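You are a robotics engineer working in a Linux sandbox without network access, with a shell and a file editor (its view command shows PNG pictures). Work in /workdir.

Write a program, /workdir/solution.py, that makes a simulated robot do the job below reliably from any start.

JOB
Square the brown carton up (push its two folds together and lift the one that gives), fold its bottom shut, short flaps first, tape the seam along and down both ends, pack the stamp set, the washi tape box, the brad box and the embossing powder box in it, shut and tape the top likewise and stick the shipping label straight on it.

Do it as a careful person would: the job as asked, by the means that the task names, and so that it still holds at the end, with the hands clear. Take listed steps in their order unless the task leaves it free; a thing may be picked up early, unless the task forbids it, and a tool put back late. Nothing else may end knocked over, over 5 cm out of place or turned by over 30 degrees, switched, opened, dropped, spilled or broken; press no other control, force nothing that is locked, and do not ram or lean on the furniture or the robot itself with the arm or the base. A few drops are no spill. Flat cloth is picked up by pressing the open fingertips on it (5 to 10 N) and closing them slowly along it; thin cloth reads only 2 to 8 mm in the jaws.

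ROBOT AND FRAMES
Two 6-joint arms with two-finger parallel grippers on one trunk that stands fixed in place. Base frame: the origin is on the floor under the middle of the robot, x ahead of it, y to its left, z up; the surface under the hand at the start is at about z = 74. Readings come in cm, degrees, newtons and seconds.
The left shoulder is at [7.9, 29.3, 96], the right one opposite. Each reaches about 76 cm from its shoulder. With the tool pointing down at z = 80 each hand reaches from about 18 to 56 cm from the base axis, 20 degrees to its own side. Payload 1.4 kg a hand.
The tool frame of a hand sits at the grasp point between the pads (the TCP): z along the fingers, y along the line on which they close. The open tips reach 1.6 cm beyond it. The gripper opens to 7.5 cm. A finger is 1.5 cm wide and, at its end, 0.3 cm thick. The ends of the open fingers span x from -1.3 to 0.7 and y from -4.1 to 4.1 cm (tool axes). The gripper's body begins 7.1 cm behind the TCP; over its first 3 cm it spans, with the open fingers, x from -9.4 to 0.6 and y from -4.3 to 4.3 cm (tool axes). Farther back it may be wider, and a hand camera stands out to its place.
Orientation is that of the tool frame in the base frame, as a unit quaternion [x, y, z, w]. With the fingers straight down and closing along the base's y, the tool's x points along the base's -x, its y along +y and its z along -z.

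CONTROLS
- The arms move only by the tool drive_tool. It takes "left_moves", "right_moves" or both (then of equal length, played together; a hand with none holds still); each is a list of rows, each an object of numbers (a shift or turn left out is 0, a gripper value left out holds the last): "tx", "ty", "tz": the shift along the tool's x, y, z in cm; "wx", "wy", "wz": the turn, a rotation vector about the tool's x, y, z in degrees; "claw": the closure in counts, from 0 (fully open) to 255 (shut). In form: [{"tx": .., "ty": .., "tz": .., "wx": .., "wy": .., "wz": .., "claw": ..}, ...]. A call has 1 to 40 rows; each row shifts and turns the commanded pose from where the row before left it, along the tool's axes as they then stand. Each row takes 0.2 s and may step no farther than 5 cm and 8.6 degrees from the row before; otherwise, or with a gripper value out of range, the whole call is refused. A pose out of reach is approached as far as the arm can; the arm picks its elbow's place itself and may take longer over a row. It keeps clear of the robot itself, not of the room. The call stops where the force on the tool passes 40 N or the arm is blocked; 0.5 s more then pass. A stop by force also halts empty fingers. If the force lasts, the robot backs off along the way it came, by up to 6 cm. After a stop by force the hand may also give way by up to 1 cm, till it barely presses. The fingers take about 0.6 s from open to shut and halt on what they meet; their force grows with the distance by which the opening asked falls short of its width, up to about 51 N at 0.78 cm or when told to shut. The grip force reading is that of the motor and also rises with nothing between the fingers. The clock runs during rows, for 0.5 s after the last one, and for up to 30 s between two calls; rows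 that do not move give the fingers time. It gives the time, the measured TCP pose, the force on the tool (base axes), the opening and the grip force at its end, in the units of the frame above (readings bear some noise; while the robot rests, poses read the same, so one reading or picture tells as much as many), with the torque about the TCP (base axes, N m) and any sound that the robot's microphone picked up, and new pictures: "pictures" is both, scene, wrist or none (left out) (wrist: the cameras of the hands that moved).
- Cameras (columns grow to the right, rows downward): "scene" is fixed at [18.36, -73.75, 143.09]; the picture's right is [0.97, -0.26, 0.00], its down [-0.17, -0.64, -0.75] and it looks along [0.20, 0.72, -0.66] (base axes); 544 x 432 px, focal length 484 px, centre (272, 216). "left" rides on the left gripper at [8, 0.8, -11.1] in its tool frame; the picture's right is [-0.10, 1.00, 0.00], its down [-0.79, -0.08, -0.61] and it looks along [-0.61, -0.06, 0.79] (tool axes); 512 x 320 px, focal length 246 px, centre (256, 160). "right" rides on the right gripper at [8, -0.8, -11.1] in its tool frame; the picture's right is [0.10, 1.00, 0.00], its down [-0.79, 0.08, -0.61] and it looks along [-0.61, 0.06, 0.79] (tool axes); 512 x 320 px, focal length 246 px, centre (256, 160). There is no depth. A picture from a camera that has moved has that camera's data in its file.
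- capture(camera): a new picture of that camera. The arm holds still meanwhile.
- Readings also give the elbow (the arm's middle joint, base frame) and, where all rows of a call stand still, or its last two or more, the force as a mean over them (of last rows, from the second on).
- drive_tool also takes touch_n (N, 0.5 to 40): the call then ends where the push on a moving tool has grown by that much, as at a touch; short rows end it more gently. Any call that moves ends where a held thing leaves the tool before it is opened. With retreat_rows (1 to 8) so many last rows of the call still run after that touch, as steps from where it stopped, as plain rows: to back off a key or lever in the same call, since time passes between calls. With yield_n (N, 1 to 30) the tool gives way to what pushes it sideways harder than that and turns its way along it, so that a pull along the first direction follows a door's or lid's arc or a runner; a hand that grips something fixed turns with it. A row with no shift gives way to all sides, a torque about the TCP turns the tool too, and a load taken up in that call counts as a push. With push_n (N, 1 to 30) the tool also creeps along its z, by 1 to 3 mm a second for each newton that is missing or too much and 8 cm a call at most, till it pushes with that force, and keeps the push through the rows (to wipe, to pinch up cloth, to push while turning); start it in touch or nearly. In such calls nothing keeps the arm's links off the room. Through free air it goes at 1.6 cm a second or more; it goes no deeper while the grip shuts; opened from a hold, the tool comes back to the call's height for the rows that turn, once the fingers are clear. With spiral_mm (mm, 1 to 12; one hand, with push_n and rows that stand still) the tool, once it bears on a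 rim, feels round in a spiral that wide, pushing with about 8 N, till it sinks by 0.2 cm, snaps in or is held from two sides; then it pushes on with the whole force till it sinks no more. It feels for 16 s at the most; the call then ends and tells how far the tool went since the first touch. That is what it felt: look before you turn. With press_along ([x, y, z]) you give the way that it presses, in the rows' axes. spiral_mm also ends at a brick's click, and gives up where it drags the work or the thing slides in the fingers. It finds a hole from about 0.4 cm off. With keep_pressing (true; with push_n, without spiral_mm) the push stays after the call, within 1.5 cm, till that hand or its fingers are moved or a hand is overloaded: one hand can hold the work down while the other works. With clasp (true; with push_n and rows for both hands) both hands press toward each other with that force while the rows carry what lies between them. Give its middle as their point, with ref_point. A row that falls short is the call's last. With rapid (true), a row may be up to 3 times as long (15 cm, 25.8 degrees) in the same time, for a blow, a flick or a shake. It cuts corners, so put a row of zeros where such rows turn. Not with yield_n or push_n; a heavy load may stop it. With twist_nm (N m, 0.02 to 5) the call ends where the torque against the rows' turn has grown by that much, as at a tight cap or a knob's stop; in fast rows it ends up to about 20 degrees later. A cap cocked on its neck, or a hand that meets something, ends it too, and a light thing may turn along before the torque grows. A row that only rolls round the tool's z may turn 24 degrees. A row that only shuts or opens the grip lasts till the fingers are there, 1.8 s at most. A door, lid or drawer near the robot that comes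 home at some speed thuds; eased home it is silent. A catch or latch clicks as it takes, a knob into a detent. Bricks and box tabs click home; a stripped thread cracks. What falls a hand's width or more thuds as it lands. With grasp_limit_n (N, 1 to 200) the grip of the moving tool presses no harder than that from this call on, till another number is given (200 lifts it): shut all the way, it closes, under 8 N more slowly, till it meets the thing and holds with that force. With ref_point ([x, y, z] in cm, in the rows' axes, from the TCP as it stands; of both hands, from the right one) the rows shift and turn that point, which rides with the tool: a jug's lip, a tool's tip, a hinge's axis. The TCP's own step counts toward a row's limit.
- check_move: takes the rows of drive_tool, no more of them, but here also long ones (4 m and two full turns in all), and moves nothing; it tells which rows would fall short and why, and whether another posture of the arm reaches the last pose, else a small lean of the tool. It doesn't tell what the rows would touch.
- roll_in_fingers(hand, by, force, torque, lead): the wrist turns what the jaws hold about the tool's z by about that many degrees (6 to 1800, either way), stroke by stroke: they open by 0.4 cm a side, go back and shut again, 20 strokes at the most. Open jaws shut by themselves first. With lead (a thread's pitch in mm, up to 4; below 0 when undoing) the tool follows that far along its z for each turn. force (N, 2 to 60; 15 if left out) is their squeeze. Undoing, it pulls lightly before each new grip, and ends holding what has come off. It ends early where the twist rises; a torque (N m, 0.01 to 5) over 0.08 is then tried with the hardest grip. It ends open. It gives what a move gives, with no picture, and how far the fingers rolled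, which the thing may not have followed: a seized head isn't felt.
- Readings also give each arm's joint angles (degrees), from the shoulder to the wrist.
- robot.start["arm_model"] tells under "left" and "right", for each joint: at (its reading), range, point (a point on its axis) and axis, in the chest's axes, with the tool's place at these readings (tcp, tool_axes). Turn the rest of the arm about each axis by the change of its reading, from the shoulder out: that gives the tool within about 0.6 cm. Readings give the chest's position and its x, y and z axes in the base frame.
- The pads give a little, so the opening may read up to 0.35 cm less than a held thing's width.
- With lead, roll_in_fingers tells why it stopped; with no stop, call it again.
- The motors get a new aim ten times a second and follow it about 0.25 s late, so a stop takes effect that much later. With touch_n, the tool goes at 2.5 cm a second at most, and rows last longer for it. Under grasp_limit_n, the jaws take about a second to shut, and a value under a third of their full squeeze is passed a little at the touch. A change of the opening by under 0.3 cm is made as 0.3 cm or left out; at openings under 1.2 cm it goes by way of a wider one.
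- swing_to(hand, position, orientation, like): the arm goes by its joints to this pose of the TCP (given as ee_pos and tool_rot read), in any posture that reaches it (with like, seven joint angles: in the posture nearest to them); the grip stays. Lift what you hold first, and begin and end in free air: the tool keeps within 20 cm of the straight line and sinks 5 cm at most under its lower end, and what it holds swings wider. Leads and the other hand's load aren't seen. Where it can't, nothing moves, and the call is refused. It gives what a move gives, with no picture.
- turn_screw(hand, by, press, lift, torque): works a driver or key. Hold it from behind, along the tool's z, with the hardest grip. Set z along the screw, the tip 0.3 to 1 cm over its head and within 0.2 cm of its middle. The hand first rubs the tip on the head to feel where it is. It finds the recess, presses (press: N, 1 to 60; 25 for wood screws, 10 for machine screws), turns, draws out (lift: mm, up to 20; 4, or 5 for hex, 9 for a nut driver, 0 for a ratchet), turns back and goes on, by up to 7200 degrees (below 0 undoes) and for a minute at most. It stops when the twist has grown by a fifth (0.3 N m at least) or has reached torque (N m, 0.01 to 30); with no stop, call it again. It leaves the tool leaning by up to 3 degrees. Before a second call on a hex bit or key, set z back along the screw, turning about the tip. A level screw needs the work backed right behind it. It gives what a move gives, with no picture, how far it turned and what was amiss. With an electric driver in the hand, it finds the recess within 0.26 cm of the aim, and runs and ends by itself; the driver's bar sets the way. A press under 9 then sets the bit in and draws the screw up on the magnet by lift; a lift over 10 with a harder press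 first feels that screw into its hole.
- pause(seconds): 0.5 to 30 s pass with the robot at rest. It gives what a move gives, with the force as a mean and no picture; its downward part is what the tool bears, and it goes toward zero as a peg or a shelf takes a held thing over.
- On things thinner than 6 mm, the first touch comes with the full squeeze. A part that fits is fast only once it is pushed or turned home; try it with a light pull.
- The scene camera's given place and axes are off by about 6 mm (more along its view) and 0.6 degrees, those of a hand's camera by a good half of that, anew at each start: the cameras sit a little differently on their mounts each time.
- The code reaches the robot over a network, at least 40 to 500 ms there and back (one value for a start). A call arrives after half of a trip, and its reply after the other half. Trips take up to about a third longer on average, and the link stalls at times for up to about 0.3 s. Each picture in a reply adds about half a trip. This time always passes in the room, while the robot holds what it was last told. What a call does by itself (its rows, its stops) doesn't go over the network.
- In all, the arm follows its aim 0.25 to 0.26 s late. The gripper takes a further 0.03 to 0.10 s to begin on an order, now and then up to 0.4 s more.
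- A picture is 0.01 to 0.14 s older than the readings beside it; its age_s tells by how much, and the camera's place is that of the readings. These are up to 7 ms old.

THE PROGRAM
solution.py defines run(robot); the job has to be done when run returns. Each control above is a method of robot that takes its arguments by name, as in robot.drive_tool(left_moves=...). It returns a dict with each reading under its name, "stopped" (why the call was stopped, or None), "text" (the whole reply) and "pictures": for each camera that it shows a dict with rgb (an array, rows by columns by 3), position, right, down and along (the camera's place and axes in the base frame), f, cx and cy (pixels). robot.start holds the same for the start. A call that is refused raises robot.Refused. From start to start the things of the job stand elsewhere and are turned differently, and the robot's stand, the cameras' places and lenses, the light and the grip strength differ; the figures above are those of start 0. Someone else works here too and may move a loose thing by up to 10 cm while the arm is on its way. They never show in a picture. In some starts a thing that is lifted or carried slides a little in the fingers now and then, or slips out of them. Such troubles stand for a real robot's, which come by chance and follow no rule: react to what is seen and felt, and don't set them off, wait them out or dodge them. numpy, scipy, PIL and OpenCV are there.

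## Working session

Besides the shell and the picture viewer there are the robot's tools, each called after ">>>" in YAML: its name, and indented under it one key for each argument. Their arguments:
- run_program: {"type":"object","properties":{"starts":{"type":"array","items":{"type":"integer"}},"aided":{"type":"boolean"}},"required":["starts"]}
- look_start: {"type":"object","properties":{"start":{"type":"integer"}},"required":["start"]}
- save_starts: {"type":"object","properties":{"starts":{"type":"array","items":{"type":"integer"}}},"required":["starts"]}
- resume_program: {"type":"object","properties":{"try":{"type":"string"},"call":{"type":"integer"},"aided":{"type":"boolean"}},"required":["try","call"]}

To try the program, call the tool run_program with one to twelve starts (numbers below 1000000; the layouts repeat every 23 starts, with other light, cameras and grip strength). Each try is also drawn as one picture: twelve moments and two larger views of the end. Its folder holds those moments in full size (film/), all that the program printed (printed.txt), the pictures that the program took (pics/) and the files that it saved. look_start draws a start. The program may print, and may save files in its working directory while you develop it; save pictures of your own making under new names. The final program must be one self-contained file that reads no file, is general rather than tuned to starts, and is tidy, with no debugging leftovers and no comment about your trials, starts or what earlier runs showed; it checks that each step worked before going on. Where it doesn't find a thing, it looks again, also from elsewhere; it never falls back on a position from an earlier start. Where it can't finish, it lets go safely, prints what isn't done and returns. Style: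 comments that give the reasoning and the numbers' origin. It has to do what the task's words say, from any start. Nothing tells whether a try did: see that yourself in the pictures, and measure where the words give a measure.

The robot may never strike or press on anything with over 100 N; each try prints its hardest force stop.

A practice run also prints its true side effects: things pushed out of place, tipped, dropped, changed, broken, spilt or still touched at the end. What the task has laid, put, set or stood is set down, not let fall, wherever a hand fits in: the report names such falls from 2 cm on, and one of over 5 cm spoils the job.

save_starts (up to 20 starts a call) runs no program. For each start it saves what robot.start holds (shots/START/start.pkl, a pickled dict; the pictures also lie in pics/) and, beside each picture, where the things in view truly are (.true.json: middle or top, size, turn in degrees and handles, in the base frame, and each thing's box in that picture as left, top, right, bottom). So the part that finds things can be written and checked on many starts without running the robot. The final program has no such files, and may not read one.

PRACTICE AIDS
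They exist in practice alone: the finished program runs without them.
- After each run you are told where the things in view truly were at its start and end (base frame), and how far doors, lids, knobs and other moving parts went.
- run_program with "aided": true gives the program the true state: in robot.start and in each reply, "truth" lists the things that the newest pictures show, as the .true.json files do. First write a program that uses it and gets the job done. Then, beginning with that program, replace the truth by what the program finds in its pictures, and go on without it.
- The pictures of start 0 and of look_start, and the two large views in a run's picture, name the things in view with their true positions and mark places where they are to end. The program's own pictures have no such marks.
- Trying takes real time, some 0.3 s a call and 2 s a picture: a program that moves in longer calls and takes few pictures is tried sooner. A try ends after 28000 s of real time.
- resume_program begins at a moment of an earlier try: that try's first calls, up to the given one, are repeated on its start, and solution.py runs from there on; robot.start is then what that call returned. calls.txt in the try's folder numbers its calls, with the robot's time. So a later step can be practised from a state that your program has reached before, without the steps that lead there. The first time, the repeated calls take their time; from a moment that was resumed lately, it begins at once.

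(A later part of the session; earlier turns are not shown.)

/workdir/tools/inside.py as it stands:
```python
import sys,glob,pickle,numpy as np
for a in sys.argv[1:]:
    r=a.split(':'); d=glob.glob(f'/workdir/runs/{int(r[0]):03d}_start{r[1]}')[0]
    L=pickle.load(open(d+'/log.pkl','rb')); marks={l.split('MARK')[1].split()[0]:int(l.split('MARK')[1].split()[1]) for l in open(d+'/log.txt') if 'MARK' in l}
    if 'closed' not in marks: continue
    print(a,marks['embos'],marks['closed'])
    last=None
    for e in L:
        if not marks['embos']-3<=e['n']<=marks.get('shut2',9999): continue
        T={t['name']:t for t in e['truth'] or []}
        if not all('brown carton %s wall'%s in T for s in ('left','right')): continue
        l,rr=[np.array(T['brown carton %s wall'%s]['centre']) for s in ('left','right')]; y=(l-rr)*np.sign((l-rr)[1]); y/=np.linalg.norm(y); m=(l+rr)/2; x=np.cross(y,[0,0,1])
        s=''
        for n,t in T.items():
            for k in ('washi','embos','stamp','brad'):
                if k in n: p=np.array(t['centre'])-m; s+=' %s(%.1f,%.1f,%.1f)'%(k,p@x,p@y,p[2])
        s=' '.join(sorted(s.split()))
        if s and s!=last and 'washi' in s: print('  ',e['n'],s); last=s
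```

>>> run_program:
  starts: [43,49,52,53,55,56,57,58,59,60,61,62]
  aided: true

```text
start 43: the program ran to its end; ended at 2341 s after 1072 calls; force stops 0; side effects: none; picture: runs/131_start43/film.png
truly, at the start (base frame, cm): stamp set middle [43.1, 9.8, 75.5], turned 146.0 degrees; brown carton inside top [43.9, -7.0, 81.3], turned -91.0 degrees; washi tape box middle [37.9, 18.6, 75.9], turned 2.0 degrees; brad box middle [54.9, 9.0, 75.2], turned -58.0 degrees; embossing powder box middle [54.2, 20.4, 75.7], turned -162.0 degrees; shipping label middle [63.6, 16.5, 81.5], turned -90.0 degrees; brown carton front bottom flap middle [39.8, -6.9, 74.2], turned to 0.0 degrees (shut 90.0, open 0.0); brown carton left bottom flap middle [40.2, -3.9, 74.8], turned to 0.0 degrees (shut 90.0, open 0.0); brown carton back bottom flap middle [39.6, -20.9, 75.1], turned to 0.0 degrees (shut 90.0, open 0.0); brown carton right bottom flap middle [40.0, -23.9, 74.4], turned to -0.0 degrees (shut 90.0, open 0.0); brown carton left wall middle [48.2, -4.0, 74.8], turned to 2.0 degrees (shut 90.0, open 0.0); brown carton back wall middle [48.0, -21.0, 75.1], turned to 178.0 degrees (shut 90.0, open 0.0); brown carton right wall middle [48.0, -24.0, 74.4], turned to 2.0 degrees (shut 90.0, open 0.0); brown carton left top flap middle [56.2, -4.1, 74.8], turned to 0.0 degrees (shut 90.0, open 0.0); brown carton front top flap middle [56.5, -7.1, 74.2], turned to 0.0 degrees (shut 90.0, open 0.0); brown carton back top flap middle [56.4, -21.1, 75.1], turned to 0.0 degrees (shut 90.0, open 0.0)
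truly, at the end (base frame, cm): brown carton middle [51.3, -16.4, 79.0], turned -57.0 degrees; shipping label middle [45.2, -21.3, 84.0], turned -147.0 degrees
truly, parts that move: brown carton front bottom flap turns from 90 (shut) to 0 (open) degrees: 0 at the start, -1.6 to 90.5 on the way, 90 at the end; brown carton left bottom flap turns from 90 (shut) to 0 (open) degrees: 0 at the start, 0 to 158.2 on the way, 89.7 at the end; brown carton back bottom flap turns from 90 (shut) to 0 (open) degrees: 0 at the start, -1.1 to 90.5 on the way, 90 at the end; brown carton right bottom flap turns from 90 (shut) to 0 (open) degrees: -0 at the start, -0 to 159 on the way, 89.7 at the end; brown carton left wall turns from 90 (shut) to 0 (open) degrees: 2 at the start, 2 to 135 on the way, 87.2 at the end; brown carton back wall turns from 90 (shut) to 0 (open) degrees: 178 at the start, 45 to 178 on the way, 92.8 at the end; brown carton right wall turns from 90 (shut) to 0 (open) degrees: 2 at the start, 2 to 135 on the way, 87.2 at the end; brown carton left top flap turns from 90 (shut) to 0 (open) degrees: 0 at the start, -51.8 to 157 on the way, 95.2 at the end
recover in taped1 # 349
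recover in taped1 # 426
recover in taped1 # 444

start 49: the program ran to its end; ended at 1976 s after 942 calls; force stops 0; side effects: none; picture: runs/131_start49/film.png
truly, at the start (base frame, cm): brown carton middle [29.2, -9.0, 74.2], turned -62.0 degrees; stamp set middle [21.7, 10.6, 75.5], turned 174.0 degrees; brown carton inside top [25.5, -10.9, 81.3], turned -62.0 degrees; washi tape box middle [38.9, 10.9, 75.9], turned -1.0 degrees; brad box middle [45.0, -2.9, 75.2], turned 77.0 degrees; embossing powder box middle [22.3, 19.9, 75.7], turned 160.0 degrees; shipping label middle [51.9, 16.1, 81.5], turned -87.0 degrees; brown carton left wall middle [27.8, -6.3, 74.8], turned to 2.0 degrees (shut 90.0, open 0.0); brown carton left bottom flap middle [20.7, -10.0, 74.8], turned to 0.0 degrees (shut 90.0, open 0.0); brown carton front bottom flap middle [21.8, -12.9, 74.2], turned to 0.0 degrees (shut 90.0, open 0.0); brown carton left top flap middle [34.9, -2.6, 74.8], turned to 0.0 degrees (shut 90.0, open 0.0); brown carton back wall middle [35.7, -21.4, 75.1], turned to 178.0 degrees (shut 90.0, open 0.0); brown carton back bottom flap middle [28.3, -25.3, 75.1], turned to 0.0 degrees (shut 90.0, open 0.0); brown carton front top flap middle [36.6, -5.1, 74.2], turned to 0.0 degrees (shut 90.0, open 0.0); brown carton back top flap middle [43.1, -17.5, 75.1], turned to 0.0 degrees (shut 90.0, open 0.0); label feeder middle [54.5, 16.3, 77.7], turned -87.0 degrees
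truly, at the end (base frame, cm): brown carton middle [50.8, -15.0, 79.0], turned -51.0 degrees; shipping label middle [45.5, -20.3, 84.0], turned -140.0 degrees; label feeder middle [54.5, 16.3, 77.7], turned -87.0 degrees; folded purple t-shirt middle [28.5, -71.9, 77.0], turned -89.0 degrees
truly, parts that move: brown carton left wall turns from 90 (shut) to 0 (open) degrees: 2 at the start, 2 to 135 on the way, 88.3 at the end; brown carton left bottom flap turns from 90 (shut) to 0 (open) degrees: 0 at the start, 0 to 158 on the way, 89.7 at the end; brown carton front bottom flap turns from 90 (shut) to 0 (open) degrees: 0 at the start, -1.6 to 90.6 on the way, 90 at the end; brown carton left top flap turns from 90 (shut) to 0 (open) degrees: 0 at the start, -53.9 to 154.9 on the way, 93.7 at the end; brown carton back wall turns from 90 (shut) to 0 (open) degrees: 178 at the start, 45 to 178 on the way, 91.7 at the end; brown carton back bottom flap turns from 90 (shut) to 0 (open) degrees: 0 at the start, -2.2 to 90.7 on the way, 90 at the end; brown carton front top flap turns from 90 (shut) to 0 (open) degrees: 0 at the start, -3.2 to 90.5 on the way, 90.3 at the end; brown carton back top flap turns from 90 (shut) to 0 (open) degrees: 0 at the start, 0 to 90.4 on the way, 90.2 at the end
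recover in square # 77

start 52: the program ran to its end; ended at 1849 s after 959 calls; force stops 0; side effects: none; picture: runs/131_start52/film.png
truly, at the start (base frame, cm): brown carton middle [32.3, -4.4, 74.2], turned -80.0 degrees; stamp set middle [53.8, 0.6, 75.5], turned 176.0 degrees; brown carton inside top [28.2, -5.1, 81.3], turned -80.0 degrees; washi tape box middle [29.9, 23.7, 75.9], turned 105.0 degrees; brad box middle [44.7, 15.9, 75.2], turned -120.0 degrees; embossing powder box middle [30.8, 14.0, 75.7], turned 142.0 degrees; shipping label middle [57.8, 22.3, 81.5], turned -94.0 degrees; brown carton back wall middle [34.7, -18.2, 75.1], turned to 178.0 degrees (shut 90.0, open 0.0); brown carton back bottom flap middle [26.4, -19.6, 75.1], turned to 0.0 degrees (shut 90.0, open 0.0); brown carton front bottom flap middle [24.1, -5.8, 74.2], turned to 0.0 degrees (shut 90.0, open 0.0); brown carton left wall middle [31.8, -1.4, 74.8], turned to 2.0 degrees (shut 90.0, open 0.0); brown carton left bottom flap middle [23.9, -2.8, 74.8], turned to 0.0 degrees (shut 90.0, open 0.0); brown carton back top flap middle [43.0, -16.8, 75.1], turned to 0.0 degrees (shut 90.0, open 0.0); brown carton front top flap middle [40.6, -3.0, 74.2], turned to 0.0 degrees (shut 90.0, open 0.0); brown carton left top flap middle [39.7, -0.1, 74.8], turned to 0.0 degrees (shut 90.0, open 0.0); red tape gun middle [42.4, -36.9, 76.9], turned 10.0 degrees
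truly, at the end (base frame, cm): brown carton middle [47.2, -16.1, 79.0], turned -61.0 degrees; shipping label middle [41.5, -21.8, 84.0], turned -149.0 degrees; label feeder middle [60.4, 22.1, 77.7], turned -94.0 degrees
truly, parts that move: brown carton back wall turns from 90 (shut) to 0 (open) degrees: 178 at the start, 45 to 178 on the way, 92.4 at the end; brown carton back bottom flap turns from 90 (shut) to 0 (open) degrees: 0 at the start, -3.8 to 90.5 on the way, 90 at the end; brown carton front bottom flap turns from 90 (shut) to 0 (open) degrees: 0 at the start, -3.2 to 90.5 on the way, 90 at the end; brown carton left wall turns from 90 (shut) to 0 (open) degrees: 2 at the start, 2 to 135 on the way, 87.6 at the end; brown carton left bottom flap turns from 90 (shut) to 0 (open) degrees: 0 at the start, 0 to 157.5 on the way, 89.7 at the end; brown carton back top flap turns from 90 (shut) to 0 (open) degrees: 0 at the start, -0.6 to 90.4 on the way, 90.2 at the end; brown carton front top flap turns from 90 (shut) to 0 (open) degrees: 0 at the start, -4.5 to 90.4 on the way, 90.3 at the end; brown carton left top flap turns from 90 (shut) to 0 (open) degrees: 0 at the start, -59.3 to 155.7 on the way, 94.3 at the end

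start 53: the program ran to its end; ended at 1690 s after 898 calls; force stops 0; side effects: none; picture: runs/131_start53/film.png
truly, at the start (base frame, cm): brown carton middle [37.4, -18.3, 74.2], turned -87.0 degrees; stamp set middle [34.8, 0.9, 75.5], turned -2.0 degrees; brown carton inside top [33.2, -18.5, 81.3], turned -87.0 degrees; washi tape box middle [34.7, 9.6, 75.9], turned 136.0 degrees; brad box middle [50.4, 0.2, 75.2], turned 8.0 degrees; embossing powder box middle [44.7, 10.5, 75.7], turned -57.0 degrees; shipping label middle [61.0, 6.2, 81.5], turned -90.0 degrees; brown carton back bottom flap middle [29.9, -32.8, 75.1], turned to 0.0 degrees (shut 90.0, open 0.0); brown carton front bottom flap middle [29.0, -18.8, 74.2], turned to 0.0 degrees (shut 90.0, open 0.0); brown carton left bottom flap middle [29.2, -15.8, 74.8], turned to 0.0 degrees (shut 90.0, open 0.0); brown carton back wall middle [38.2, -32.3, 75.1], turned to 178.0 degrees (shut 90.0, open 0.0); brown carton left wall middle [37.2, -15.3, 74.8], turned to 2.0 degrees (shut 90.0, open 0.0); brown carton back top flap middle [46.6, -31.8, 75.1], turned to 0.0 degrees (shut 90.0, open 0.0); brown carton front top flap middle [45.8, -17.8, 74.2], turned to 0.0 degrees (shut 90.0, open 0.0); brown carton left top flap middle [45.2, -14.8, 74.8], turned to 0.0 degrees (shut 90.0, open 0.0); red tape gun middle [47.4, -51.9, 76.9], turned 10.0 degrees
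truly, at the end (base frame, cm): brown carton middle [50.4, -15.8, 79.0], turned -56.0 degrees; shipping label middle [44.9, -20.8, 84.0], turned -147.0 degrees; brown carton back top flap middle [41.7, -22.3, 83.8], turned to 90.2 degrees (shut 90.0, open 0.0); brown carton back wall middle [38.7, -24.2, 79.0], turned to 92.3 degrees (shut 90.0, open 0.0); brown carton right top flap middle [48.1, -25.6, 83.4], turned to 90.2 degrees (shut 90.0, open 0.0); brown carton left top flap middle [41.0, -14.4, 83.0], turned to 96.0 degrees (shut 90.0, open 0.0); brown carton right wall middle [50.2, -28.5, 79.0], turned to 87.7 degrees (shut 90.0, open 0.0); brown carton front top flap middle [47.4, -17.8, 83.8], turned to 90.4 degrees (shut 90.0, open 0.0); brown carton left wall middle [38.9, -11.6, 79.0], turned to 87.7 degrees (shut 90.0, open 0.0); red tape gun middle [46.9, -52.8, 76.9], turned 9.0 degrees
truly, parts that move: brown carton back bottom flap turns from 90 (shut) to 0 (open) degrees: 0 at the start, -2.6 to 90.7 on the way, 90 at the end; brown carton front bottom flap turns from 90 (shut) to 0 (open) degrees: 0 at the start, -2 to 90.6 on the way, 90 at the end; brown carton left bottom flap turns from 90 (shut) to 0 (open) degrees: 0 at the start, 0 to 157.3 on the way, 89.8 at the end; brown carton back wall turns from 90 (shut) to 0 (open) degrees: 178 at the start, 45 to 178 on the way, 92.3 at the end; brown carton left wall turns from 90 (shut) to 0 (open) degrees: 2 at the start, 2 to 135 on the way, 87.7 at the end; brown carton back top flap turns from 90 (shut) to 0 (open) degrees: 0 at the start, -0.7 to 90.4 on the way, 90.2 at the end; brown carton front top flap turns from 90 (shut) to 0 (open) degrees: 0 at the start, -2.9 to 90.5 on the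 way, 90.4 at the end; brown carton left top flap turns from 90 (shut) to 0 (open) degrees: 0 at the start, -58.5 to 158.4 on the way, 96 at the end
recover in shut2 # 727
recover in taped2 # 751

start 55: the program ran to its end; ended at 1139 s after 584 calls; force stops 0; side effects: tape gun was pushed out of place; order box right is still touched; order box left is still touched; picture: runs/131_start55/film.png
truly, at the start (base frame, cm): brown carton middle [52.9, -17.0, 74.2], turned -89.0 degrees; stamp set middle [37.0, -3.0, 75.5], turned 129.0 degrees; brown carton inside top [48.7, -17.1, 81.3], turned -89.0 degrees; washi tape box middle [41.7, 8.1, 75.9], turned 13.0 degrees; brad box middle [51.3, 1.0, 75.2], turned -9.0 degrees; embossing powder box middle [53.3, 9.1, 75.7], turned -30.0 degrees; shipping label middle [66.5, 7.7, 81.5], turned -89.0 degrees; brown carton front bottom flap middle [44.6, -17.2, 74.2], turned to 0.0 degrees (shut 90.0, open 0.0); brown carton left bottom flap middle [44.9, -14.2, 74.8], turned to 0.0 degrees (shut 90.0, open 0.0); brown carton back bottom flap middle [44.9, -31.2, 75.1], turned to 0.0 degrees (shut 90.0, open 0.0); brown carton left wall middle [52.9, -14.0, 74.8], turned to 2.0 degrees (shut 90.0, open 0.0); brown carton back wall middle [53.3, -31.0, 75.1], turned to 178.0 degrees (shut 90.0, open 0.0); brown carton left top flap middle [60.8, -13.8, 74.8], turned to 0.0 degrees (shut 90.0, open 0.0); brown carton front top flap middle [61.3, -16.8, 74.2], turned to 0.0 degrees (shut 90.0, open 0.0); brown carton back top flap middle [61.7, -30.8, 75.1], turned to 0.0 degrees (shut 90.0, open 0.0); red tape gun middle [52.4, -51.9, 76.9], turned 10.0 degrees
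truly, at the end (base frame, cm): brown carton middle [33.1, -17.4, 85.9], turned -26.0 degrees; stamp set middle [36.9, 2.5, 75.5], turned 129.0 degrees; brown carton inside top [36.2, -11.0, 90.1], turned -26.0 degrees; washi tape box middle [41.7, 8.1, 75.9], turned 13.0 degrees; brad box middle [51.3, 1.0, 75.2], turned -9.0 degrees; embossing powder box middle [53.3, 9.1, 75.7], turned -30.0 degrees; shipping label middle [66.5, 7.7, 81.5], turned -89.0 degrees; brown carton right wall middle [48.7, -19.0, 85.9], turned to 49.2 degrees (shut 90.0, open 0.0); brown carton left wall middle [30.6, -9.9, 85.9], turned to 49.2 degrees (shut 90.0, open 0.0); brown carton left bottom flap middle [30.7, -10.3, 93.9], turned to 6.6 degrees (shut 90.0, open 0.0); brown carton right bottom flap middle [48.4, -18.5, 93.8], turned to 9.6 degrees (shut 90.0, open 0.0); brown carton right top flap middle [48.7, -19.0, 77.9], turned to -0.0 degrees (shut 90.0, open 0.0); brown carton back wall middle [46.1, -11.5, 85.9], turned to 130.8 degrees (shut 90.0, open 0.0); brown carton left top flap middle [30.6, -9.9, 77.9], turned to 0.0 degrees (shut 90.0, open 0.0); brown carton front bottom flap middle [33.0, -17.5, 94.3], turned to -2.3 degrees (shut 90.0, open 0.0); brown carton back bottom flap middle [46.2, -11.3, 94.3], turned to -4.4 degrees (shut 90.0, open 0.0)
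truly, parts that move: brown carton front bottom flap turns from 90 (shut) to 0 (open) degrees: 0 at the start, -6.7 to 0 on the way, -2.3 at the end; brown carton left bottom flap turns from 90 (shut) to 0 (open) degrees: 0 at the start, 0 to 24.6 on the way, 6.6 at the end; brown carton back bottom flap turns from 90 (shut) to 0 (open) degrees: 0 at the start, -10 to 0 on the way, -4.4 at the end; brown carton left wall turns from 90 (shut) to 0 (open) degrees: 2 at the start, 2 to 135 on the way, 49.2 at the end; brown carton back wall turns from 90 (shut) to 0 (open) degrees: 178 at the start, 45 to 178 on the way, 130.8 at the end; brown carton left top flap turns from 90 (shut) to 0 (open) degrees: 0 at the start, 0 to 0 on the way, 0 at the end; brown carton front top flap turns from 90 (shut) to 0 (open) degrees: 0 at the start, -1.2 to 0.6 on the way, -0.2 at the end; brown carton back top flap turns from 90 (shut) to 0 (open) degrees: 0 at the start, -0.6 to 1.2 on the way, -0.2 at the end
recover in shut1 # 184
recover in shut1 # 224
recover in shut1 # 324
recover in shut1 # 341
recover in shut1 # 419
recover in shut1 # 518
FAILED 4 not meet the carton's ends")
<run_path>.Trouble: the hands did not meet the carton's ends

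start 56: the program ran to its end; ended at 1886 s after 1031 calls; force stops 0; side effects: none; picture: runs/131_start56/film.png
truly, at the start (base frame, cm): brown carton middle [47.1, -4.6, 74.2], turned -81.0 degrees; stamp set middle [41.1, 11.3, 75.5], turned 160.0 degrees; brown carton inside top [43.0, -5.3, 81.3], turned -81.0 degrees; washi tape box middle [36.1, 21.1, 75.9], turned 12.0 degrees; brad box middle [51.4, 12.5, 75.2], turned 61.0 degrees; embossing powder box middle [55.5, 21.7, 75.7], turned -23.0 degrees; shipping label middle [65.6, 17.2, 81.5], turned -92.0 degrees; brown carton front bottom flap middle [38.8, -5.9, 74.2], turned to 0.0 degrees (shut 90.0, open 0.0); brown carton left bottom flap middle [38.8, -2.8, 74.8], turned to 0.0 degrees (shut 90.0, open 0.0); brown carton back bottom flap middle [40.9, -19.7, 75.1], turned to 0.0 degrees (shut 90.0, open 0.0); brown carton right bottom flap middle [41.8, -22.6, 74.4], turned to -0.0 degrees (shut 90.0, open 0.0); brown carton left wall middle [46.7, -1.6, 74.8], turned to 2.0 degrees (shut 90.0, open 0.0); brown carton back wall middle [49.2, -18.4, 75.1], turned to 178.0 degrees (shut 90.0, open 0.0); brown carton right wall middle [49.7, -21.4, 74.4], turned to 2.0 degrees (shut 90.0, open 0.0); brown carton left top flap middle [54.6, -0.4, 74.8], turned to 0.0 degrees (shut 90.0, open 0.0); brown carton front top flap middle [55.4, -3.4, 74.2], turned to 0.0 degrees (shut 90.0, open 0.0)
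truly, at the end (base frame, cm): brown carton middle [48.4, -18.2, 79.0], turned -53.0 degrees; shipping label middle [43.5, -23.4, 84.0], turned -144.0 degrees; folded purple t-shirt middle [38.5, -71.9, 77.0], turned -89.0 degrees; folded purple t-shirt middle [39.1, -71.4, 75.0], turned -91.0 degrees; brown carton back wall middle [37.0, -26.9, 79.0], turned to 90.5 degrees (shut 90.0, open 0.0)
truly, parts that move: brown carton front bottom flap turns from 90 (shut) to 0 (open) degrees: 0 at the start, -7.6 to 90.9 on the way, 90 at the end; brown carton left bottom flap turns from 90 (shut) to 0 (open) degrees: 0 at the start, 0 to 157.5 on the way, 89.7 at the end; brown carton back bottom flap turns from 90 (shut) to 0 (open) degrees: 0 at the start, -6.2 to 90.9 on the way, 90 at the end; brown carton right bottom flap turns from 90 (shut) to 0 (open) degrees: -0 at the start, -0 to 162.8 on the way, 89.7 at the end; brown carton left wall turns from 90 (shut) to 0 (open) degrees: 2 at the start, 2 to 135 on the way, 89.5 at the end; brown carton back wall turns from 90 (shut) to 0 (open) degrees: 178 at the start, 45 to 178 on the way, 90.5 at the end; brown carton right wall turns from 90 (shut) to 0 (open) degrees: 2 at the start, 2 to 135 on the way, 89.5 at the end; brown carton left top flap turns from 90 (shut) to 0 (open) degrees: 0 at the start, -52.1 to 153.1 on the way, 92.8 at the end

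start 57: the program ran to its end; ended at 1931 s after 926 calls; force stops 0; side effects: none; picture: runs/131_start57/film.png
truly, at the start (base frame, cm): brown carton middle [40.1, -17.9, 74.2], turned -75.0 degrees; stamp set middle [38.0, 6.0, 75.5], turned -77.0 degrees; brown carton inside top [36.0, -18.9, 81.3], turned -75.0 degrees; washi tape box middle [52.3, -1.2, 75.9], turned 67.0 degrees; brad box middle [63.7, -11.9, 75.2], turned 159.0 degrees; embossing powder box middle [47.1, 7.6, 75.7], turned -4.0 degrees; shipping label middle [62.2, 6.6, 81.5], turned -95.0 degrees; brown carton back bottom flap middle [35.5, -33.5, 75.1], turned to 0.0 degrees (shut 90.0, open 0.0); brown carton back wall middle [43.6, -31.4, 75.1], turned to 178.0 degrees (shut 90.0, open 0.0); brown carton front bottom flap middle [31.9, -20.0, 74.2], turned to 0.0 degrees (shut 90.0, open 0.0); brown carton left bottom flap middle [31.6, -17.0, 74.8], turned to 0.0 degrees (shut 90.0, open 0.0); brown carton left wall middle [39.3, -15.0, 74.8], turned to 2.0 degrees (shut 90.0, open 0.0); brown carton back top flap middle [51.7, -29.2, 75.1], turned to 0.0 degrees (shut 90.0, open 0.0); brown carton front top flap middle [48.2, -15.7, 74.2], turned to 0.0 degrees (shut 90.0, open 0.0); brown carton left top flap middle [47.0, -12.9, 74.8], turned to 0.0 degrees (shut 90.0, open 0.0); red tape gun middle [52.4, -51.9, 76.9], turned 10.0 degrees
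truly, at the end (base frame, cm): brown carton middle [49.4, -16.5, 79.0], turned -45.0 degrees; shipping label middle [44.6, -22.1, 84.0], turned -135.0 degrees; brown carton back top flap middle [42.2, -24.5, 83.8], turned to 90.1 degrees (shut 90.0, open 0.0); brown carton back wall middle [39.7, -27.0, 79.0], turned to 92.8 degrees (shut 90.0, open 0.0); brown carton left top flap middle [40.0, -16.9, 83.2], turned to 94.0 degrees (shut 90.0, open 0.0); brown carton right top flap middle [49.1, -26.5, 83.4], turned to 89.8 degrees (shut 90.0, open 0.0); brown carton front top flap middle [46.9, -19.0, 83.8], turned to 90.2 degrees (shut 90.0, open 0.0); brown carton left wall middle [37.4, -14.5, 79.0], turned to 87.2 degrees (shut 90.0, open 0.0); brown carton right wall middle [51.7, -29.0, 79.0], turned to 87.2 degrees (shut 90.0, open 0.0); red tape gun middle [51.9, -52.2, 76.9], turned 8.0 degrees
truly, parts that move: brown carton back bottom flap turns from 90 (shut) to 0 (open) degrees: 0 at the start, -4.3 to 90.6 on the way, 90 at the end; brown carton back wall turns from 90 (shut) to 0 (open) degrees: 178 at the start, 45 to 178 on the way, 92.8 at the end; brown carton front bottom flap turns from 90 (shut) to 0 (open) degrees: 0 at the start, -3 to 90.5 on the way, 90 at the end; brown carton left bottom flap turns from 90 (shut) to 0 (open) degrees: 0 at the start, 0 to 157.4 on the way, 89.7 at the end; brown carton left wall turns from 90 (shut) to 0 (open) degrees: 2 at the start, 2 to 135 on the way, 87.2 at the end; brown carton back top flap turns from 90 (shut) to 0 (open) degrees: 0 at the start, 0 to 90.4 on the way, 90.1 at the end; brown carton front top flap turns from 90 (shut) to 0 (open) degrees: 0 at the start, -3.9 to 90.3 on the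 way, 90.2 at the end; brown carton left top flap turns from 90 (shut) to 0 (open) degrees: 0 at the start, -57.9 to 155 on the way, 94 at the end

start 58: the program ran to its end; ended at 1837 s after 943 calls; force stops 0; side effects: none; picture: runs/131_start58/film.png
truly, at the start (base frame, cm): brown carton middle [41.7, -16.9, 74.2], turned -100.0 degrees; stamp set middle [26.4, 1.6, 75.5], turned 79.0 degrees; brown carton inside top [37.5, -16.2, 81.3], turned -100.0 degrees; washi tape box middle [36.7, 8.0, 75.9], turned -7.0 degrees; brad box middle [33.9, -0.9, 75.2], turned 102.0 degrees; embossing powder box middle [45.9, 2.7, 75.7], turned -2.0 degrees; shipping label middle [56.2, 6.6, 81.5], turned -93.0 degrees; brown carton back bottom flap middle [30.9, -29.2, 75.1], turned to 0.0 degrees (shut 90.0, open 0.0); brown carton back wall middle [39.1, -30.7, 75.1], turned to 178.0 degrees (shut 90.0, open 0.0); brown carton front bottom flap middle [33.4, -15.4, 74.2], turned to 0.0 degrees (shut 90.0, open 0.0); brown carton left bottom flap middle [34.4, -12.5, 74.8], turned to 0.0 degrees (shut 90.0, open 0.0); brown carton left wall middle [42.2, -14.0, 74.8], turned to 2.0 degrees (shut 90.0, open 0.0); brown carton back top flap middle [47.4, -32.2, 75.1], turned to 0.0 degrees (shut 90.0, open 0.0); brown carton front top flap middle [49.9, -18.5, 74.2], turned to 0.0 degrees (shut 90.0, open 0.0); brown carton left top flap middle [50.1, -15.4, 74.8], turned to 0.0 degrees (shut 90.0, open 0.0); red tape gun middle [42.4, -51.9, 76.9], turned 10.0 degrees
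truly, at the end (base frame, cm): brown carton middle [48.7, -18.3, 79.0], turned -53.0 degrees; shipping label middle [43.1, -23.1, 84.0], turned -143.0 degrees; brown carton back top flap middle [40.2, -24.9, 83.8], turned to 90.2 degrees (shut 90.0, open 0.0); brown carton back wall middle [37.3, -27.1, 79.0], turned to 91.0 degrees (shut 90.0, open 0.0); brown carton right top flap middle [46.9, -28.0, 83.4], turned to 90.0 degrees (shut 90.0, open 0.0); brown carton left top flap middle [39.1, -17.3, 83.1], turned to 94.4 degrees (shut 90.0, open 0.0); brown carton front top flap middle [45.8, -20.5, 83.8], turned to 90.3 degrees (shut 90.0, open 0.0); brown carton right wall middle [49.0, -30.9, 79.0], turned to 89.0 degrees (shut 90.0, open 0.0); brown carton left wall middle [36.9, -14.5, 79.0], turned to 89.0 degrees (shut 90.0, open 0.0); red tape gun middle [42.3, -52.3, 76.9], turned 9.0 degrees
truly, parts that move: brown carton back bottom flap turns from 90 (shut) to 0 (open) degrees: 0 at the start, -4.8 to 90.7 on the way, 90 at the end; brown carton back wall turns from 90 (shut) to 0 (open) degrees: 178 at the start, 45 to 178 on the way, 91 at the end; brown carton front bottom flap turns from 90 (shut) to 0 (open) degrees: 0 at the start, -2.8 to 90.7 on the way, 90 at the end; brown carton left bottom flap turns from 90 (shut) to 0 (open) degrees: 0 at the start, 0 to 157.7 on the way, 89.7 at the end; brown carton left wall turns from 90 (shut) to 0 (open) degrees: 2 at the start, 2 to 135 on the way, 89 at the end; brown carton back top flap turns from 90 (shut) to 0 (open) degrees: 0 at the start, -1.2 to 90.4 on the way, 90.2 at the end; brown carton front top flap turns from 90 (shut) to 0 (open) degrees: 0 at the start, -3.4 to 90.4 on the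 way, 90.3 at the end; brown carton left top flap turns from 90 (shut) to 0 (open) degrees: 0 at the start, -54.5 to 155.6 on the way, 94.4 at the end
recover in brad # 513

start 59: the program ran to its end; ended at 1858 s after 1013 calls; force stops 0; side effects: none; picture: runs/131_start59/film.png
truly, at the start (base frame, cm): brown carton middle [36.8, -6.3, 74.2], turned -91.0 degrees; stamp set middle [31.6, 10.8, 75.5], turned -42.0 degrees; brown carton inside top [32.6, -6.2, 81.3], turned -91.0 degrees; washi tape box middle [28.4, 20.3, 75.9], turned 1.0 degrees; brad box middle [46.5, 8.0, 75.2], turned 86.0 degrees; embossing powder box middle [46.3, 18.0, 75.7], turned 12.0 degrees; shipping label middle [56.2, 17.2, 81.5], turned -87.0 degrees; brown carton left bottom flap middle [28.9, -3.1, 74.8], turned to 0.0 degrees (shut 90.0, open 0.0); brown carton front bottom flap middle [28.4, -6.1, 74.2], turned to 0.0 degrees (shut 90.0, open 0.0); brown carton left wall middle [36.9, -3.3, 74.8], turned to 2.0 degrees (shut 90.0, open 0.0); brown carton back bottom flap middle [28.1, -20.1, 75.1], turned to 0.0 degrees (shut 90.0, open 0.0); brown carton back wall middle [36.5, -20.3, 75.1], turned to 178.0 degrees (shut 90.0, open 0.0); brown carton left top flap middle [44.9, -3.5, 74.8], turned to 0.0 degrees (shut 90.0, open 0.0); brown carton front top flap middle [45.2, -6.5, 74.2], turned to 0.0 degrees (shut 90.0, open 0.0); brown carton back top flap middle [44.8, -20.5, 75.1], turned to 0.0 degrees (shut 90.0, open 0.0); label feeder middle [58.8, 17.3, 77.7], turned -87.0 degrees
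truly, at the end (base frame, cm): brown carton middle [48.4, -19.2, 79.0], turned -56.0 degrees; shipping label middle [42.3, -24.2, 84.0], turned -145.0 degrees; brown carton back top flap middle [39.7, -25.6, 83.8], turned to 90.2 degrees (shut 90.0, open 0.0); brown carton back wall middle [36.7, -27.6, 79.0], turned to 91.6 degrees (shut 90.0, open 0.0); brown carton right top flap middle [46.2, -28.9, 83.4], turned to 90.0 degrees (shut 90.0, open 0.0); brown carton left top flap middle [38.9, -17.8, 83.1], turned to 95.2 degrees (shut 90.0, open 0.0); brown carton front top flap middle [45.5, -21.2, 83.8], turned to 90.3 degrees (shut 90.0, open 0.0); red tape gun middle [42.3, -42.0, 76.9], turned 9.0 degrees; brown carton right wall middle [48.3, -31.8, 79.0], turned to 88.4 degrees (shut 90.0, open 0.0); brown carton left wall middle [36.9, -15.0, 79.0], turned to 88.4 degrees (shut 90.0, open 0.0); folded purple t-shirt middle [33.5, -71.9, 77.0], turned -89.0 degrees; folded purple t-shirt middle [34.1, -71.4, 75.0], turned -91.0 degrees
truly, parts that move: brown carton left bottom flap turns from 90 (shut) to 0 (open) degrees: 0 at the start, 0 to 157.7 on the way, 89.8 at the end; brown carton front bottom flap turns from 90 (shut) to 0 (open) degrees: 0 at the start, -1.6 to 90.6 on the way, 90 at the end; brown carton left wall turns from 90 (shut) to 0 (open) degrees: 2 at the start, 2 to 135 on the way, 88.4 at the end; brown carton back bottom flap turns from 90 (shut) to 0 (open) degrees: 0 at the start, -2.6 to 90.6 on the way, 90 at the end; brown carton back wall turns from 90 (shut) to 0 (open) degrees: 178 at the start, 45 to 178 on the way, 91.6 at the end; brown carton left top flap turns from 90 (shut) to 0 (open) degrees: 0 at the start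, -54.5 to 157 on the way, 95.2 at the end; brown carton front top flap turns from 90 (shut) to 0 (open) degrees: 0 at the start, -2.2 to 90.4 on the way, 90.3 at the end; brown carton back top flap turns from 90 (shut) to 0 (open) degrees: 0 at the start, 0 to 90.4 on the way, 90.2 at the end
recover in stamp # 479

start 60: the program ran to its end; ended at 1884 s after 944 calls; force stops 0; side effects: none; picture: runs/131_start60/film.png
truly, at the start (base frame, cm): brown carton middle [45.2, -21.1, 74.2], turned -90.0 degrees; stamp set middle [35.0, -3.2, 75.5], turned 0.0 degrees; brown carton inside top [41.0, -21.1, 81.3], turned -90.0 degrees; washi tape box middle [37.3, 5.2, 75.9], turned 71.0 degrees; brad box middle [44.5, -1.6, 75.2], turned 92.0 degrees; embossing powder box middle [46.5, 5.2, 75.7], turned 0.0 degrees; shipping label middle [61.0, 1.2, 81.5], turned -90.0 degrees; brown carton front bottom flap middle [36.9, -21.1, 74.2], turned to 0.0 degrees (shut 90.0, open 0.0); brown carton back bottom flap middle [36.9, -35.1, 75.1], turned to 0.0 degrees (shut 90.0, open 0.0); brown carton left bottom flap middle [37.3, -18.1, 74.8], turned to 0.0 degrees (shut 90.0, open 0.0); brown carton right bottom flap middle [37.3, -38.1, 74.4], turned to -0.0 degrees (shut 90.0, open 0.0); brown carton back wall middle [45.2, -35.1, 75.1], turned to 178.0 degrees (shut 90.0, open 0.0); brown carton left wall middle [45.2, -18.1, 74.8], turned to 2.0 degrees (shut 90.0, open 0.0); brown carton right wall middle [45.2, -38.1, 74.4], turned to 2.0 degrees (shut 90.0, open 0.0); brown carton left top flap middle [53.2, -18.1, 74.8], turned to 0.0 degrees (shut 90.0, open 0.0); brown carton front top flap middle [53.6, -21.1, 74.2], turned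 to 0.0 degrees (shut 90.0, open 0.0)
truly, at the end (base frame, cm): brown carton middle [48.1, -17.7, 79.0], turned -54.0 degrees; shipping label middle [42.4, -22.2, 84.0], turned -142.0 degrees
truly, parts that move: brown carton front bottom flap turns from 90 (shut) to 0 (open) degrees: 0 at the start, -2.7 to 90.7 on the way, 90 at the end; brown carton back bottom flap turns from 90 (shut) to 0 (open) degrees: 0 at the start, -3.3 to 90.8 on the way, 90 at the end; brown carton left bottom flap turns from 90 (shut) to 0 (open) degrees: 0 at the start, 0 to 157.9 on the way, 89.7 at the end; brown carton right bottom flap turns from 90 (shut) to 0 (open) degrees: -0 at the start, -0 to 162.5 on the way, 89.7 at the end; brown carton back wall turns from 90 (shut) to 0 (open) degrees: 178 at the start, 45 to 178 on the way, 90.8 at the end; brown carton left wall turns from 90 (shut) to 0 (open) degrees: 2 at the start, 2 to 135 on the way, 89.2 at the end; brown carton right wall turns from 90 (shut) to 0 (open) degrees: 2 at the start, 2 to 135 on the way, 89.2 at the end; brown carton left top flap turns from 90 (shut) to 0 (open) degrees: 0 at the start, -52.7 to 154.1 on the way, 93.4 at the end
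recover in stamp # 459

start 61: the program ran to its end; ended at 1854 s after 936 calls; force stops 0; side effects: none; picture: runs/131_start61/film.png
truly, at the start (base frame, cm): brown carton middle [47.5, -0.7, 74.2], turned -90.0 degrees; stamp set middle [43.6, 15.5, 75.5], turned 111.0 degrees; brown carton inside top [43.3, -0.7, 81.3], turned -90.0 degrees; washi tape box middle [35.9, 25.4, 75.9], turned 179.0 degrees; brad box middle [66.9, 7.2, 75.2], turned 60.0 degrees; embossing powder box middle [46.1, 27.5, 75.7], turned 161.0 degrees; shipping label middle [66.0, 21.3, 81.5], turned -90.0 degrees; brown carton back bottom flap middle [39.1, -14.7, 75.1], turned to 0.0 degrees (shut 90.0, open 0.0); brown carton front bottom flap middle [39.1, -0.7, 74.2], turned to 0.0 degrees (shut 90.0, open 0.0); brown carton left bottom flap middle [39.5, 2.3, 74.8], turned to 0.0 degrees (shut 90.0, open 0.0); brown carton right bottom flap middle [39.5, -17.7, 74.4], turned to -0.0 degrees (shut 90.0, open 0.0); brown carton left wall middle [47.5, 2.3, 74.8], turned to 2.0 degrees (shut 90.0, open 0.0); brown carton back wall middle [47.5, -14.7, 75.1], turned to 178.0 degrees (shut 90.0, open 0.0); brown carton right wall middle [47.5, -17.8, 74.4], turned to 2.0 degrees (shut 90.0, open 0.0); brown carton left top flap middle [55.5, 2.3, 74.8], turned to 0.0 degrees (shut 90.0, open 0.0); brown carton front top flap middle [55.9, -0.7, 74.2], turned to 0.0 degrees (shut 90.0, open 0.0)
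truly, at the end (base frame, cm): brown carton middle [51.0, -16.7, 79.0], turned -54.0 degrees; shipping label middle [45.3, -21.5, 84.0], turned -143.0 degrees; folded purple t-shirt middle [43.5, -66.9, 77.0], turned -89.0 degrees; folded purple t-shirt middle [44.2, -66.3, 75.0], turned -91.0 degrees; brown carton back wall middle [39.5, -25.3, 79.0], turned to 91.0 degrees (shut 90.0, open 0.0); brown carton back top flap middle [42.4, -23.2, 83.8], turned to 90.3 degrees (shut 90.0, open 0.0)
truly, parts that move: brown carton back bottom flap turns from 90 (shut) to 0 (open) degrees: 0 at the start, -1.7 to 90.8 on the way, 90 at the end; brown carton front bottom flap turns from 90 (shut) to 0 (open) degrees: 0 at the start, -2.1 to 90.7 on the way, 90 at the end; brown carton left bottom flap turns from 90 (shut) to 0 (open) degrees: 0 at the start, 0 to 157.7 on the way, 89.7 at the end; brown carton right bottom flap turns from 90 (shut) to 0 (open) degrees: -0 at the start, -0 to 161.2 on the way, 89.7 at the end; brown carton left wall turns from 90 (shut) to 0 (open) degrees: 2 at the start, 2 to 135 on the way, 89 at the end; brown carton back wall turns from 90 (shut) to 0 (open) degrees: 178 at the start, 45 to 178 on the way, 91 at the end; brown carton right wall turns from 90 (shut) to 0 (open) degrees: 2 at the start, 2 to 135 on the way, 89 at the end; brown carton left top flap turns from 90 (shut) to 0 (open) degrees: 0 at the start, -51.2 to 153 on the way, 92.9 at the end
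recover in taped1 # 344

start 62: the program ran to its end; ended at 2499 s after 1258 calls; force stops 0; side effects: none; picture: runs/131_start62/film.png
truly, at the start (base frame, cm): stamp set middle [40.2, 1.9, 75.5], turned -114.0 degrees; brown carton inside top [44.8, -13.3, 81.3], turned -118.0 degrees; washi tape box middle [37.3, 11.6, 75.9], turned 2.0 degrees; brad box middle [53.1, 1.6, 75.2], turned -144.0 degrees; embossing powder box middle [52.2, 10.7, 75.7], turned -10.0 degrees; shipping label middle [64.6, 6.6, 81.5], turned -85.0 degrees; brown carton back bottom flap middle [34.6, -23.8, 75.1], turned to 0.0 degrees (shut 90.0, open 0.0); brown carton right bottom flap middle [33.6, -26.6, 74.4], turned to -0.0 degrees (shut 90.0, open 0.0); brown carton back wall middle [42.1, -27.7, 75.1], turned to 178.0 degrees (shut 90.0, open 0.0); brown carton right wall middle [40.6, -30.4, 74.4], turned to 2.0 degrees (shut 90.0, open 0.0); brown carton front bottom flap middle [41.1, -11.4, 74.2], turned to 0.0 degrees (shut 90.0, open 0.0); brown carton left bottom flap middle [42.9, -8.9, 74.8], turned to 0.0 degrees (shut 90.0, open 0.0); brown carton left wall middle [50.0, -12.6, 74.8], turned to 2.0 degrees (shut 90.0, open 0.0); brown carton back top flap middle [49.5, -31.6, 75.1], turned to 0.0 degrees (shut 90.0, open 0.0); brown carton right top flap middle [47.7, -34.1, 74.4], turned to -0.0 degrees (shut 90.0, open 0.0); brown carton front top flap middle [56.0, -19.2, 74.2], turned to 0.0 degrees (shut 90.0, open 0.0)
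truly, at the end (base frame, cm): brown carton middle [47.5, -17.7, 79.0], turned -56.0 degrees; shipping label middle [41.6, -21.5, 84.0], turned -148.0 degrees
truly, parts that move: brown carton back bottom flap turns from 90 (shut) to 0 (open) degrees: 0 at the start, -3.8 to 90.8 on the way, 90 at the end; brown carton right bottom flap turns from 90 (shut) to 0 (open) degrees: -0 at the start, -0 to 161.1 on the way, 89.7 at the end; brown carton back wall turns from 90 (shut) to 0 (open) degrees: 178 at the start, 45 to 178 on the way, 89.9 at the end; brown carton right wall turns from 90 (shut) to 0 (open) degrees: 2 at the start, 2 to 135 on the way, 90.1 at the end; brown carton front bottom flap turns from 90 (shut) to 0 (open) degrees: 0 at the start, -2.6 to 90.8 on the way, 90.2 at the end; brown carton left bottom flap turns from 90 (shut) to 0 (open) degrees: 0 at the start, 0 to 157.2 on the way, 89.7 at the end; brown carton left wall turns from 90 (shut) to 0 (open) degrees: 2 at the start, 2 to 135 on the way, 90.1 at the end; brown carton back top flap turns from 90 (shut) to 0 (open) degrees: 0 at the start, -0.8 to 90.5 on the way, 90.4 at the end
recover in shut1 # 313
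recover in brad # 647
recover in embos # 719
recover in embos # 736
recover in taped2 # 1104
```

```bash
cd /workdir && for s in 43 49 52 53 55 56 57 58 59 60 61 62; do echo "== $s: $(grep -c MARK runs/131_start$s/log.txt) $(python tools/inside.py 131:$s | tail -1)"; grep -h "Trying again" runs/131_start$s/log.txt | cut -c1-150; done
```

```text
== 43: 19    913 embos(3.1,1.5,-2.7) stamp(4.1,-5.9,-2.8) washi(-3.1,0.4,-2.5)
Trying again: the tape did not stick all the way
Trying again: there is a gap in the tape
Trying again: stopped in row 7 (left hand): the arm was blocked (hand on something outside); the commanded pose is now the measured one
== 49: 19    746 embos(3.3,1.6,-2.7) washi(-3.0,0.4,-2.5)
Trying again: no room at the carton's folds
== 52: 19    751 brad(-2.2,-6.7,-3.1) embos(3.2,1.7,-2.7) stamp(3.6,-5.7,-2.8) washi(-3.6,0.5,-2.5)
== 53: 19    737 brad(-2.1,-6.7,-3.1) embos(3.2,1.7,-2.7) stamp(3.9,-5.7,-2.8) washi(-3.3,0.4,-2.5)
Trying again: stopped in row 1 (left hand): the arm was blocked (hand on something outside); the commanded pose is now the measured one
Trying again: stopped in row 10 (left hand): the arm was blocked (hand on something outside); the commanded pose is now the measured one
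== 55: 4 
Trying again: the flaps jam
Trying again: the flaps jam
Trying again: a short flap has not been folded
Trying again: the hands did not meet the carton's ends
Trying again: no place for the carton where the hands have room
Trying again: a short flap has not been folded
== 56: 19    808 brad(-2.0,-6.6,-3.1) embos(3.4,1.5,-2.7) stamp(3.9,-5.9,-2.8) washi(-3.6,0.5,-2.5)
== 57: 19    772 brad(-2.0,-6.6,-3.1) embos(3.4,1.6,-2.7) stamp(3.9,-5.8,-2.8) washi(-2.9,0.5,-2.5)
== 58: 19    787 brad(-2.3,-6.6,-3.1) embos(3.3,1.5,-2.7) stamp(3.8,-6.0,-2.8) washi(-2.6,0.4,-2.5)
Trying again: the brad box does not go down
== 59: 19    813 brad(-2.0,-6.5,-3.1) embos(4.3,1.7,-2.7) stamp(4.0,-5.8,-2.8) washi(-2.9,0.5,-2.5)
Trying again: missed the stamp set
== 60: 19    741 brad(-2.1,-6.8,-3.1) embos(2.9,1.4,-2.7) stamp(3.9,-6.1,-2.8) washi(-3.4,0.4,-2.5)
Trying again: missed the stamp set
== 61: 19    735 brad(-2.0,-6.6,-3.1) embos(3.5,1.4,-2.7) stamp(3.9,-6.0,-2.8) washi(-2.8,0.5,-2.5)
Trying again: stopped in row 9 (right hand): the arm was blocked; the commanded pose is now the measured one
== 62: 19    946 brad(-2.1,-6.7,-3.1) embos(3.4,1.5,-2.7) stamp(3.9,-6.1,-2.8) washi(-3.5,0.5,-2.5)
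Trying again: stopped in row 2 (left hand): the arm was blocked (hand on something outside); the commanded pose is now the measured one
Trying again: stopped in row 4 (left hand): the held thing left the tool; the commanded pose is now the measured one
Trying again: stopped in row 4 (left hand): the held thing left the tool; the commanded pose is now the measured one
Trying again: the embossing powder box is not where it was
Trying again: the tape did not stick all the way
```

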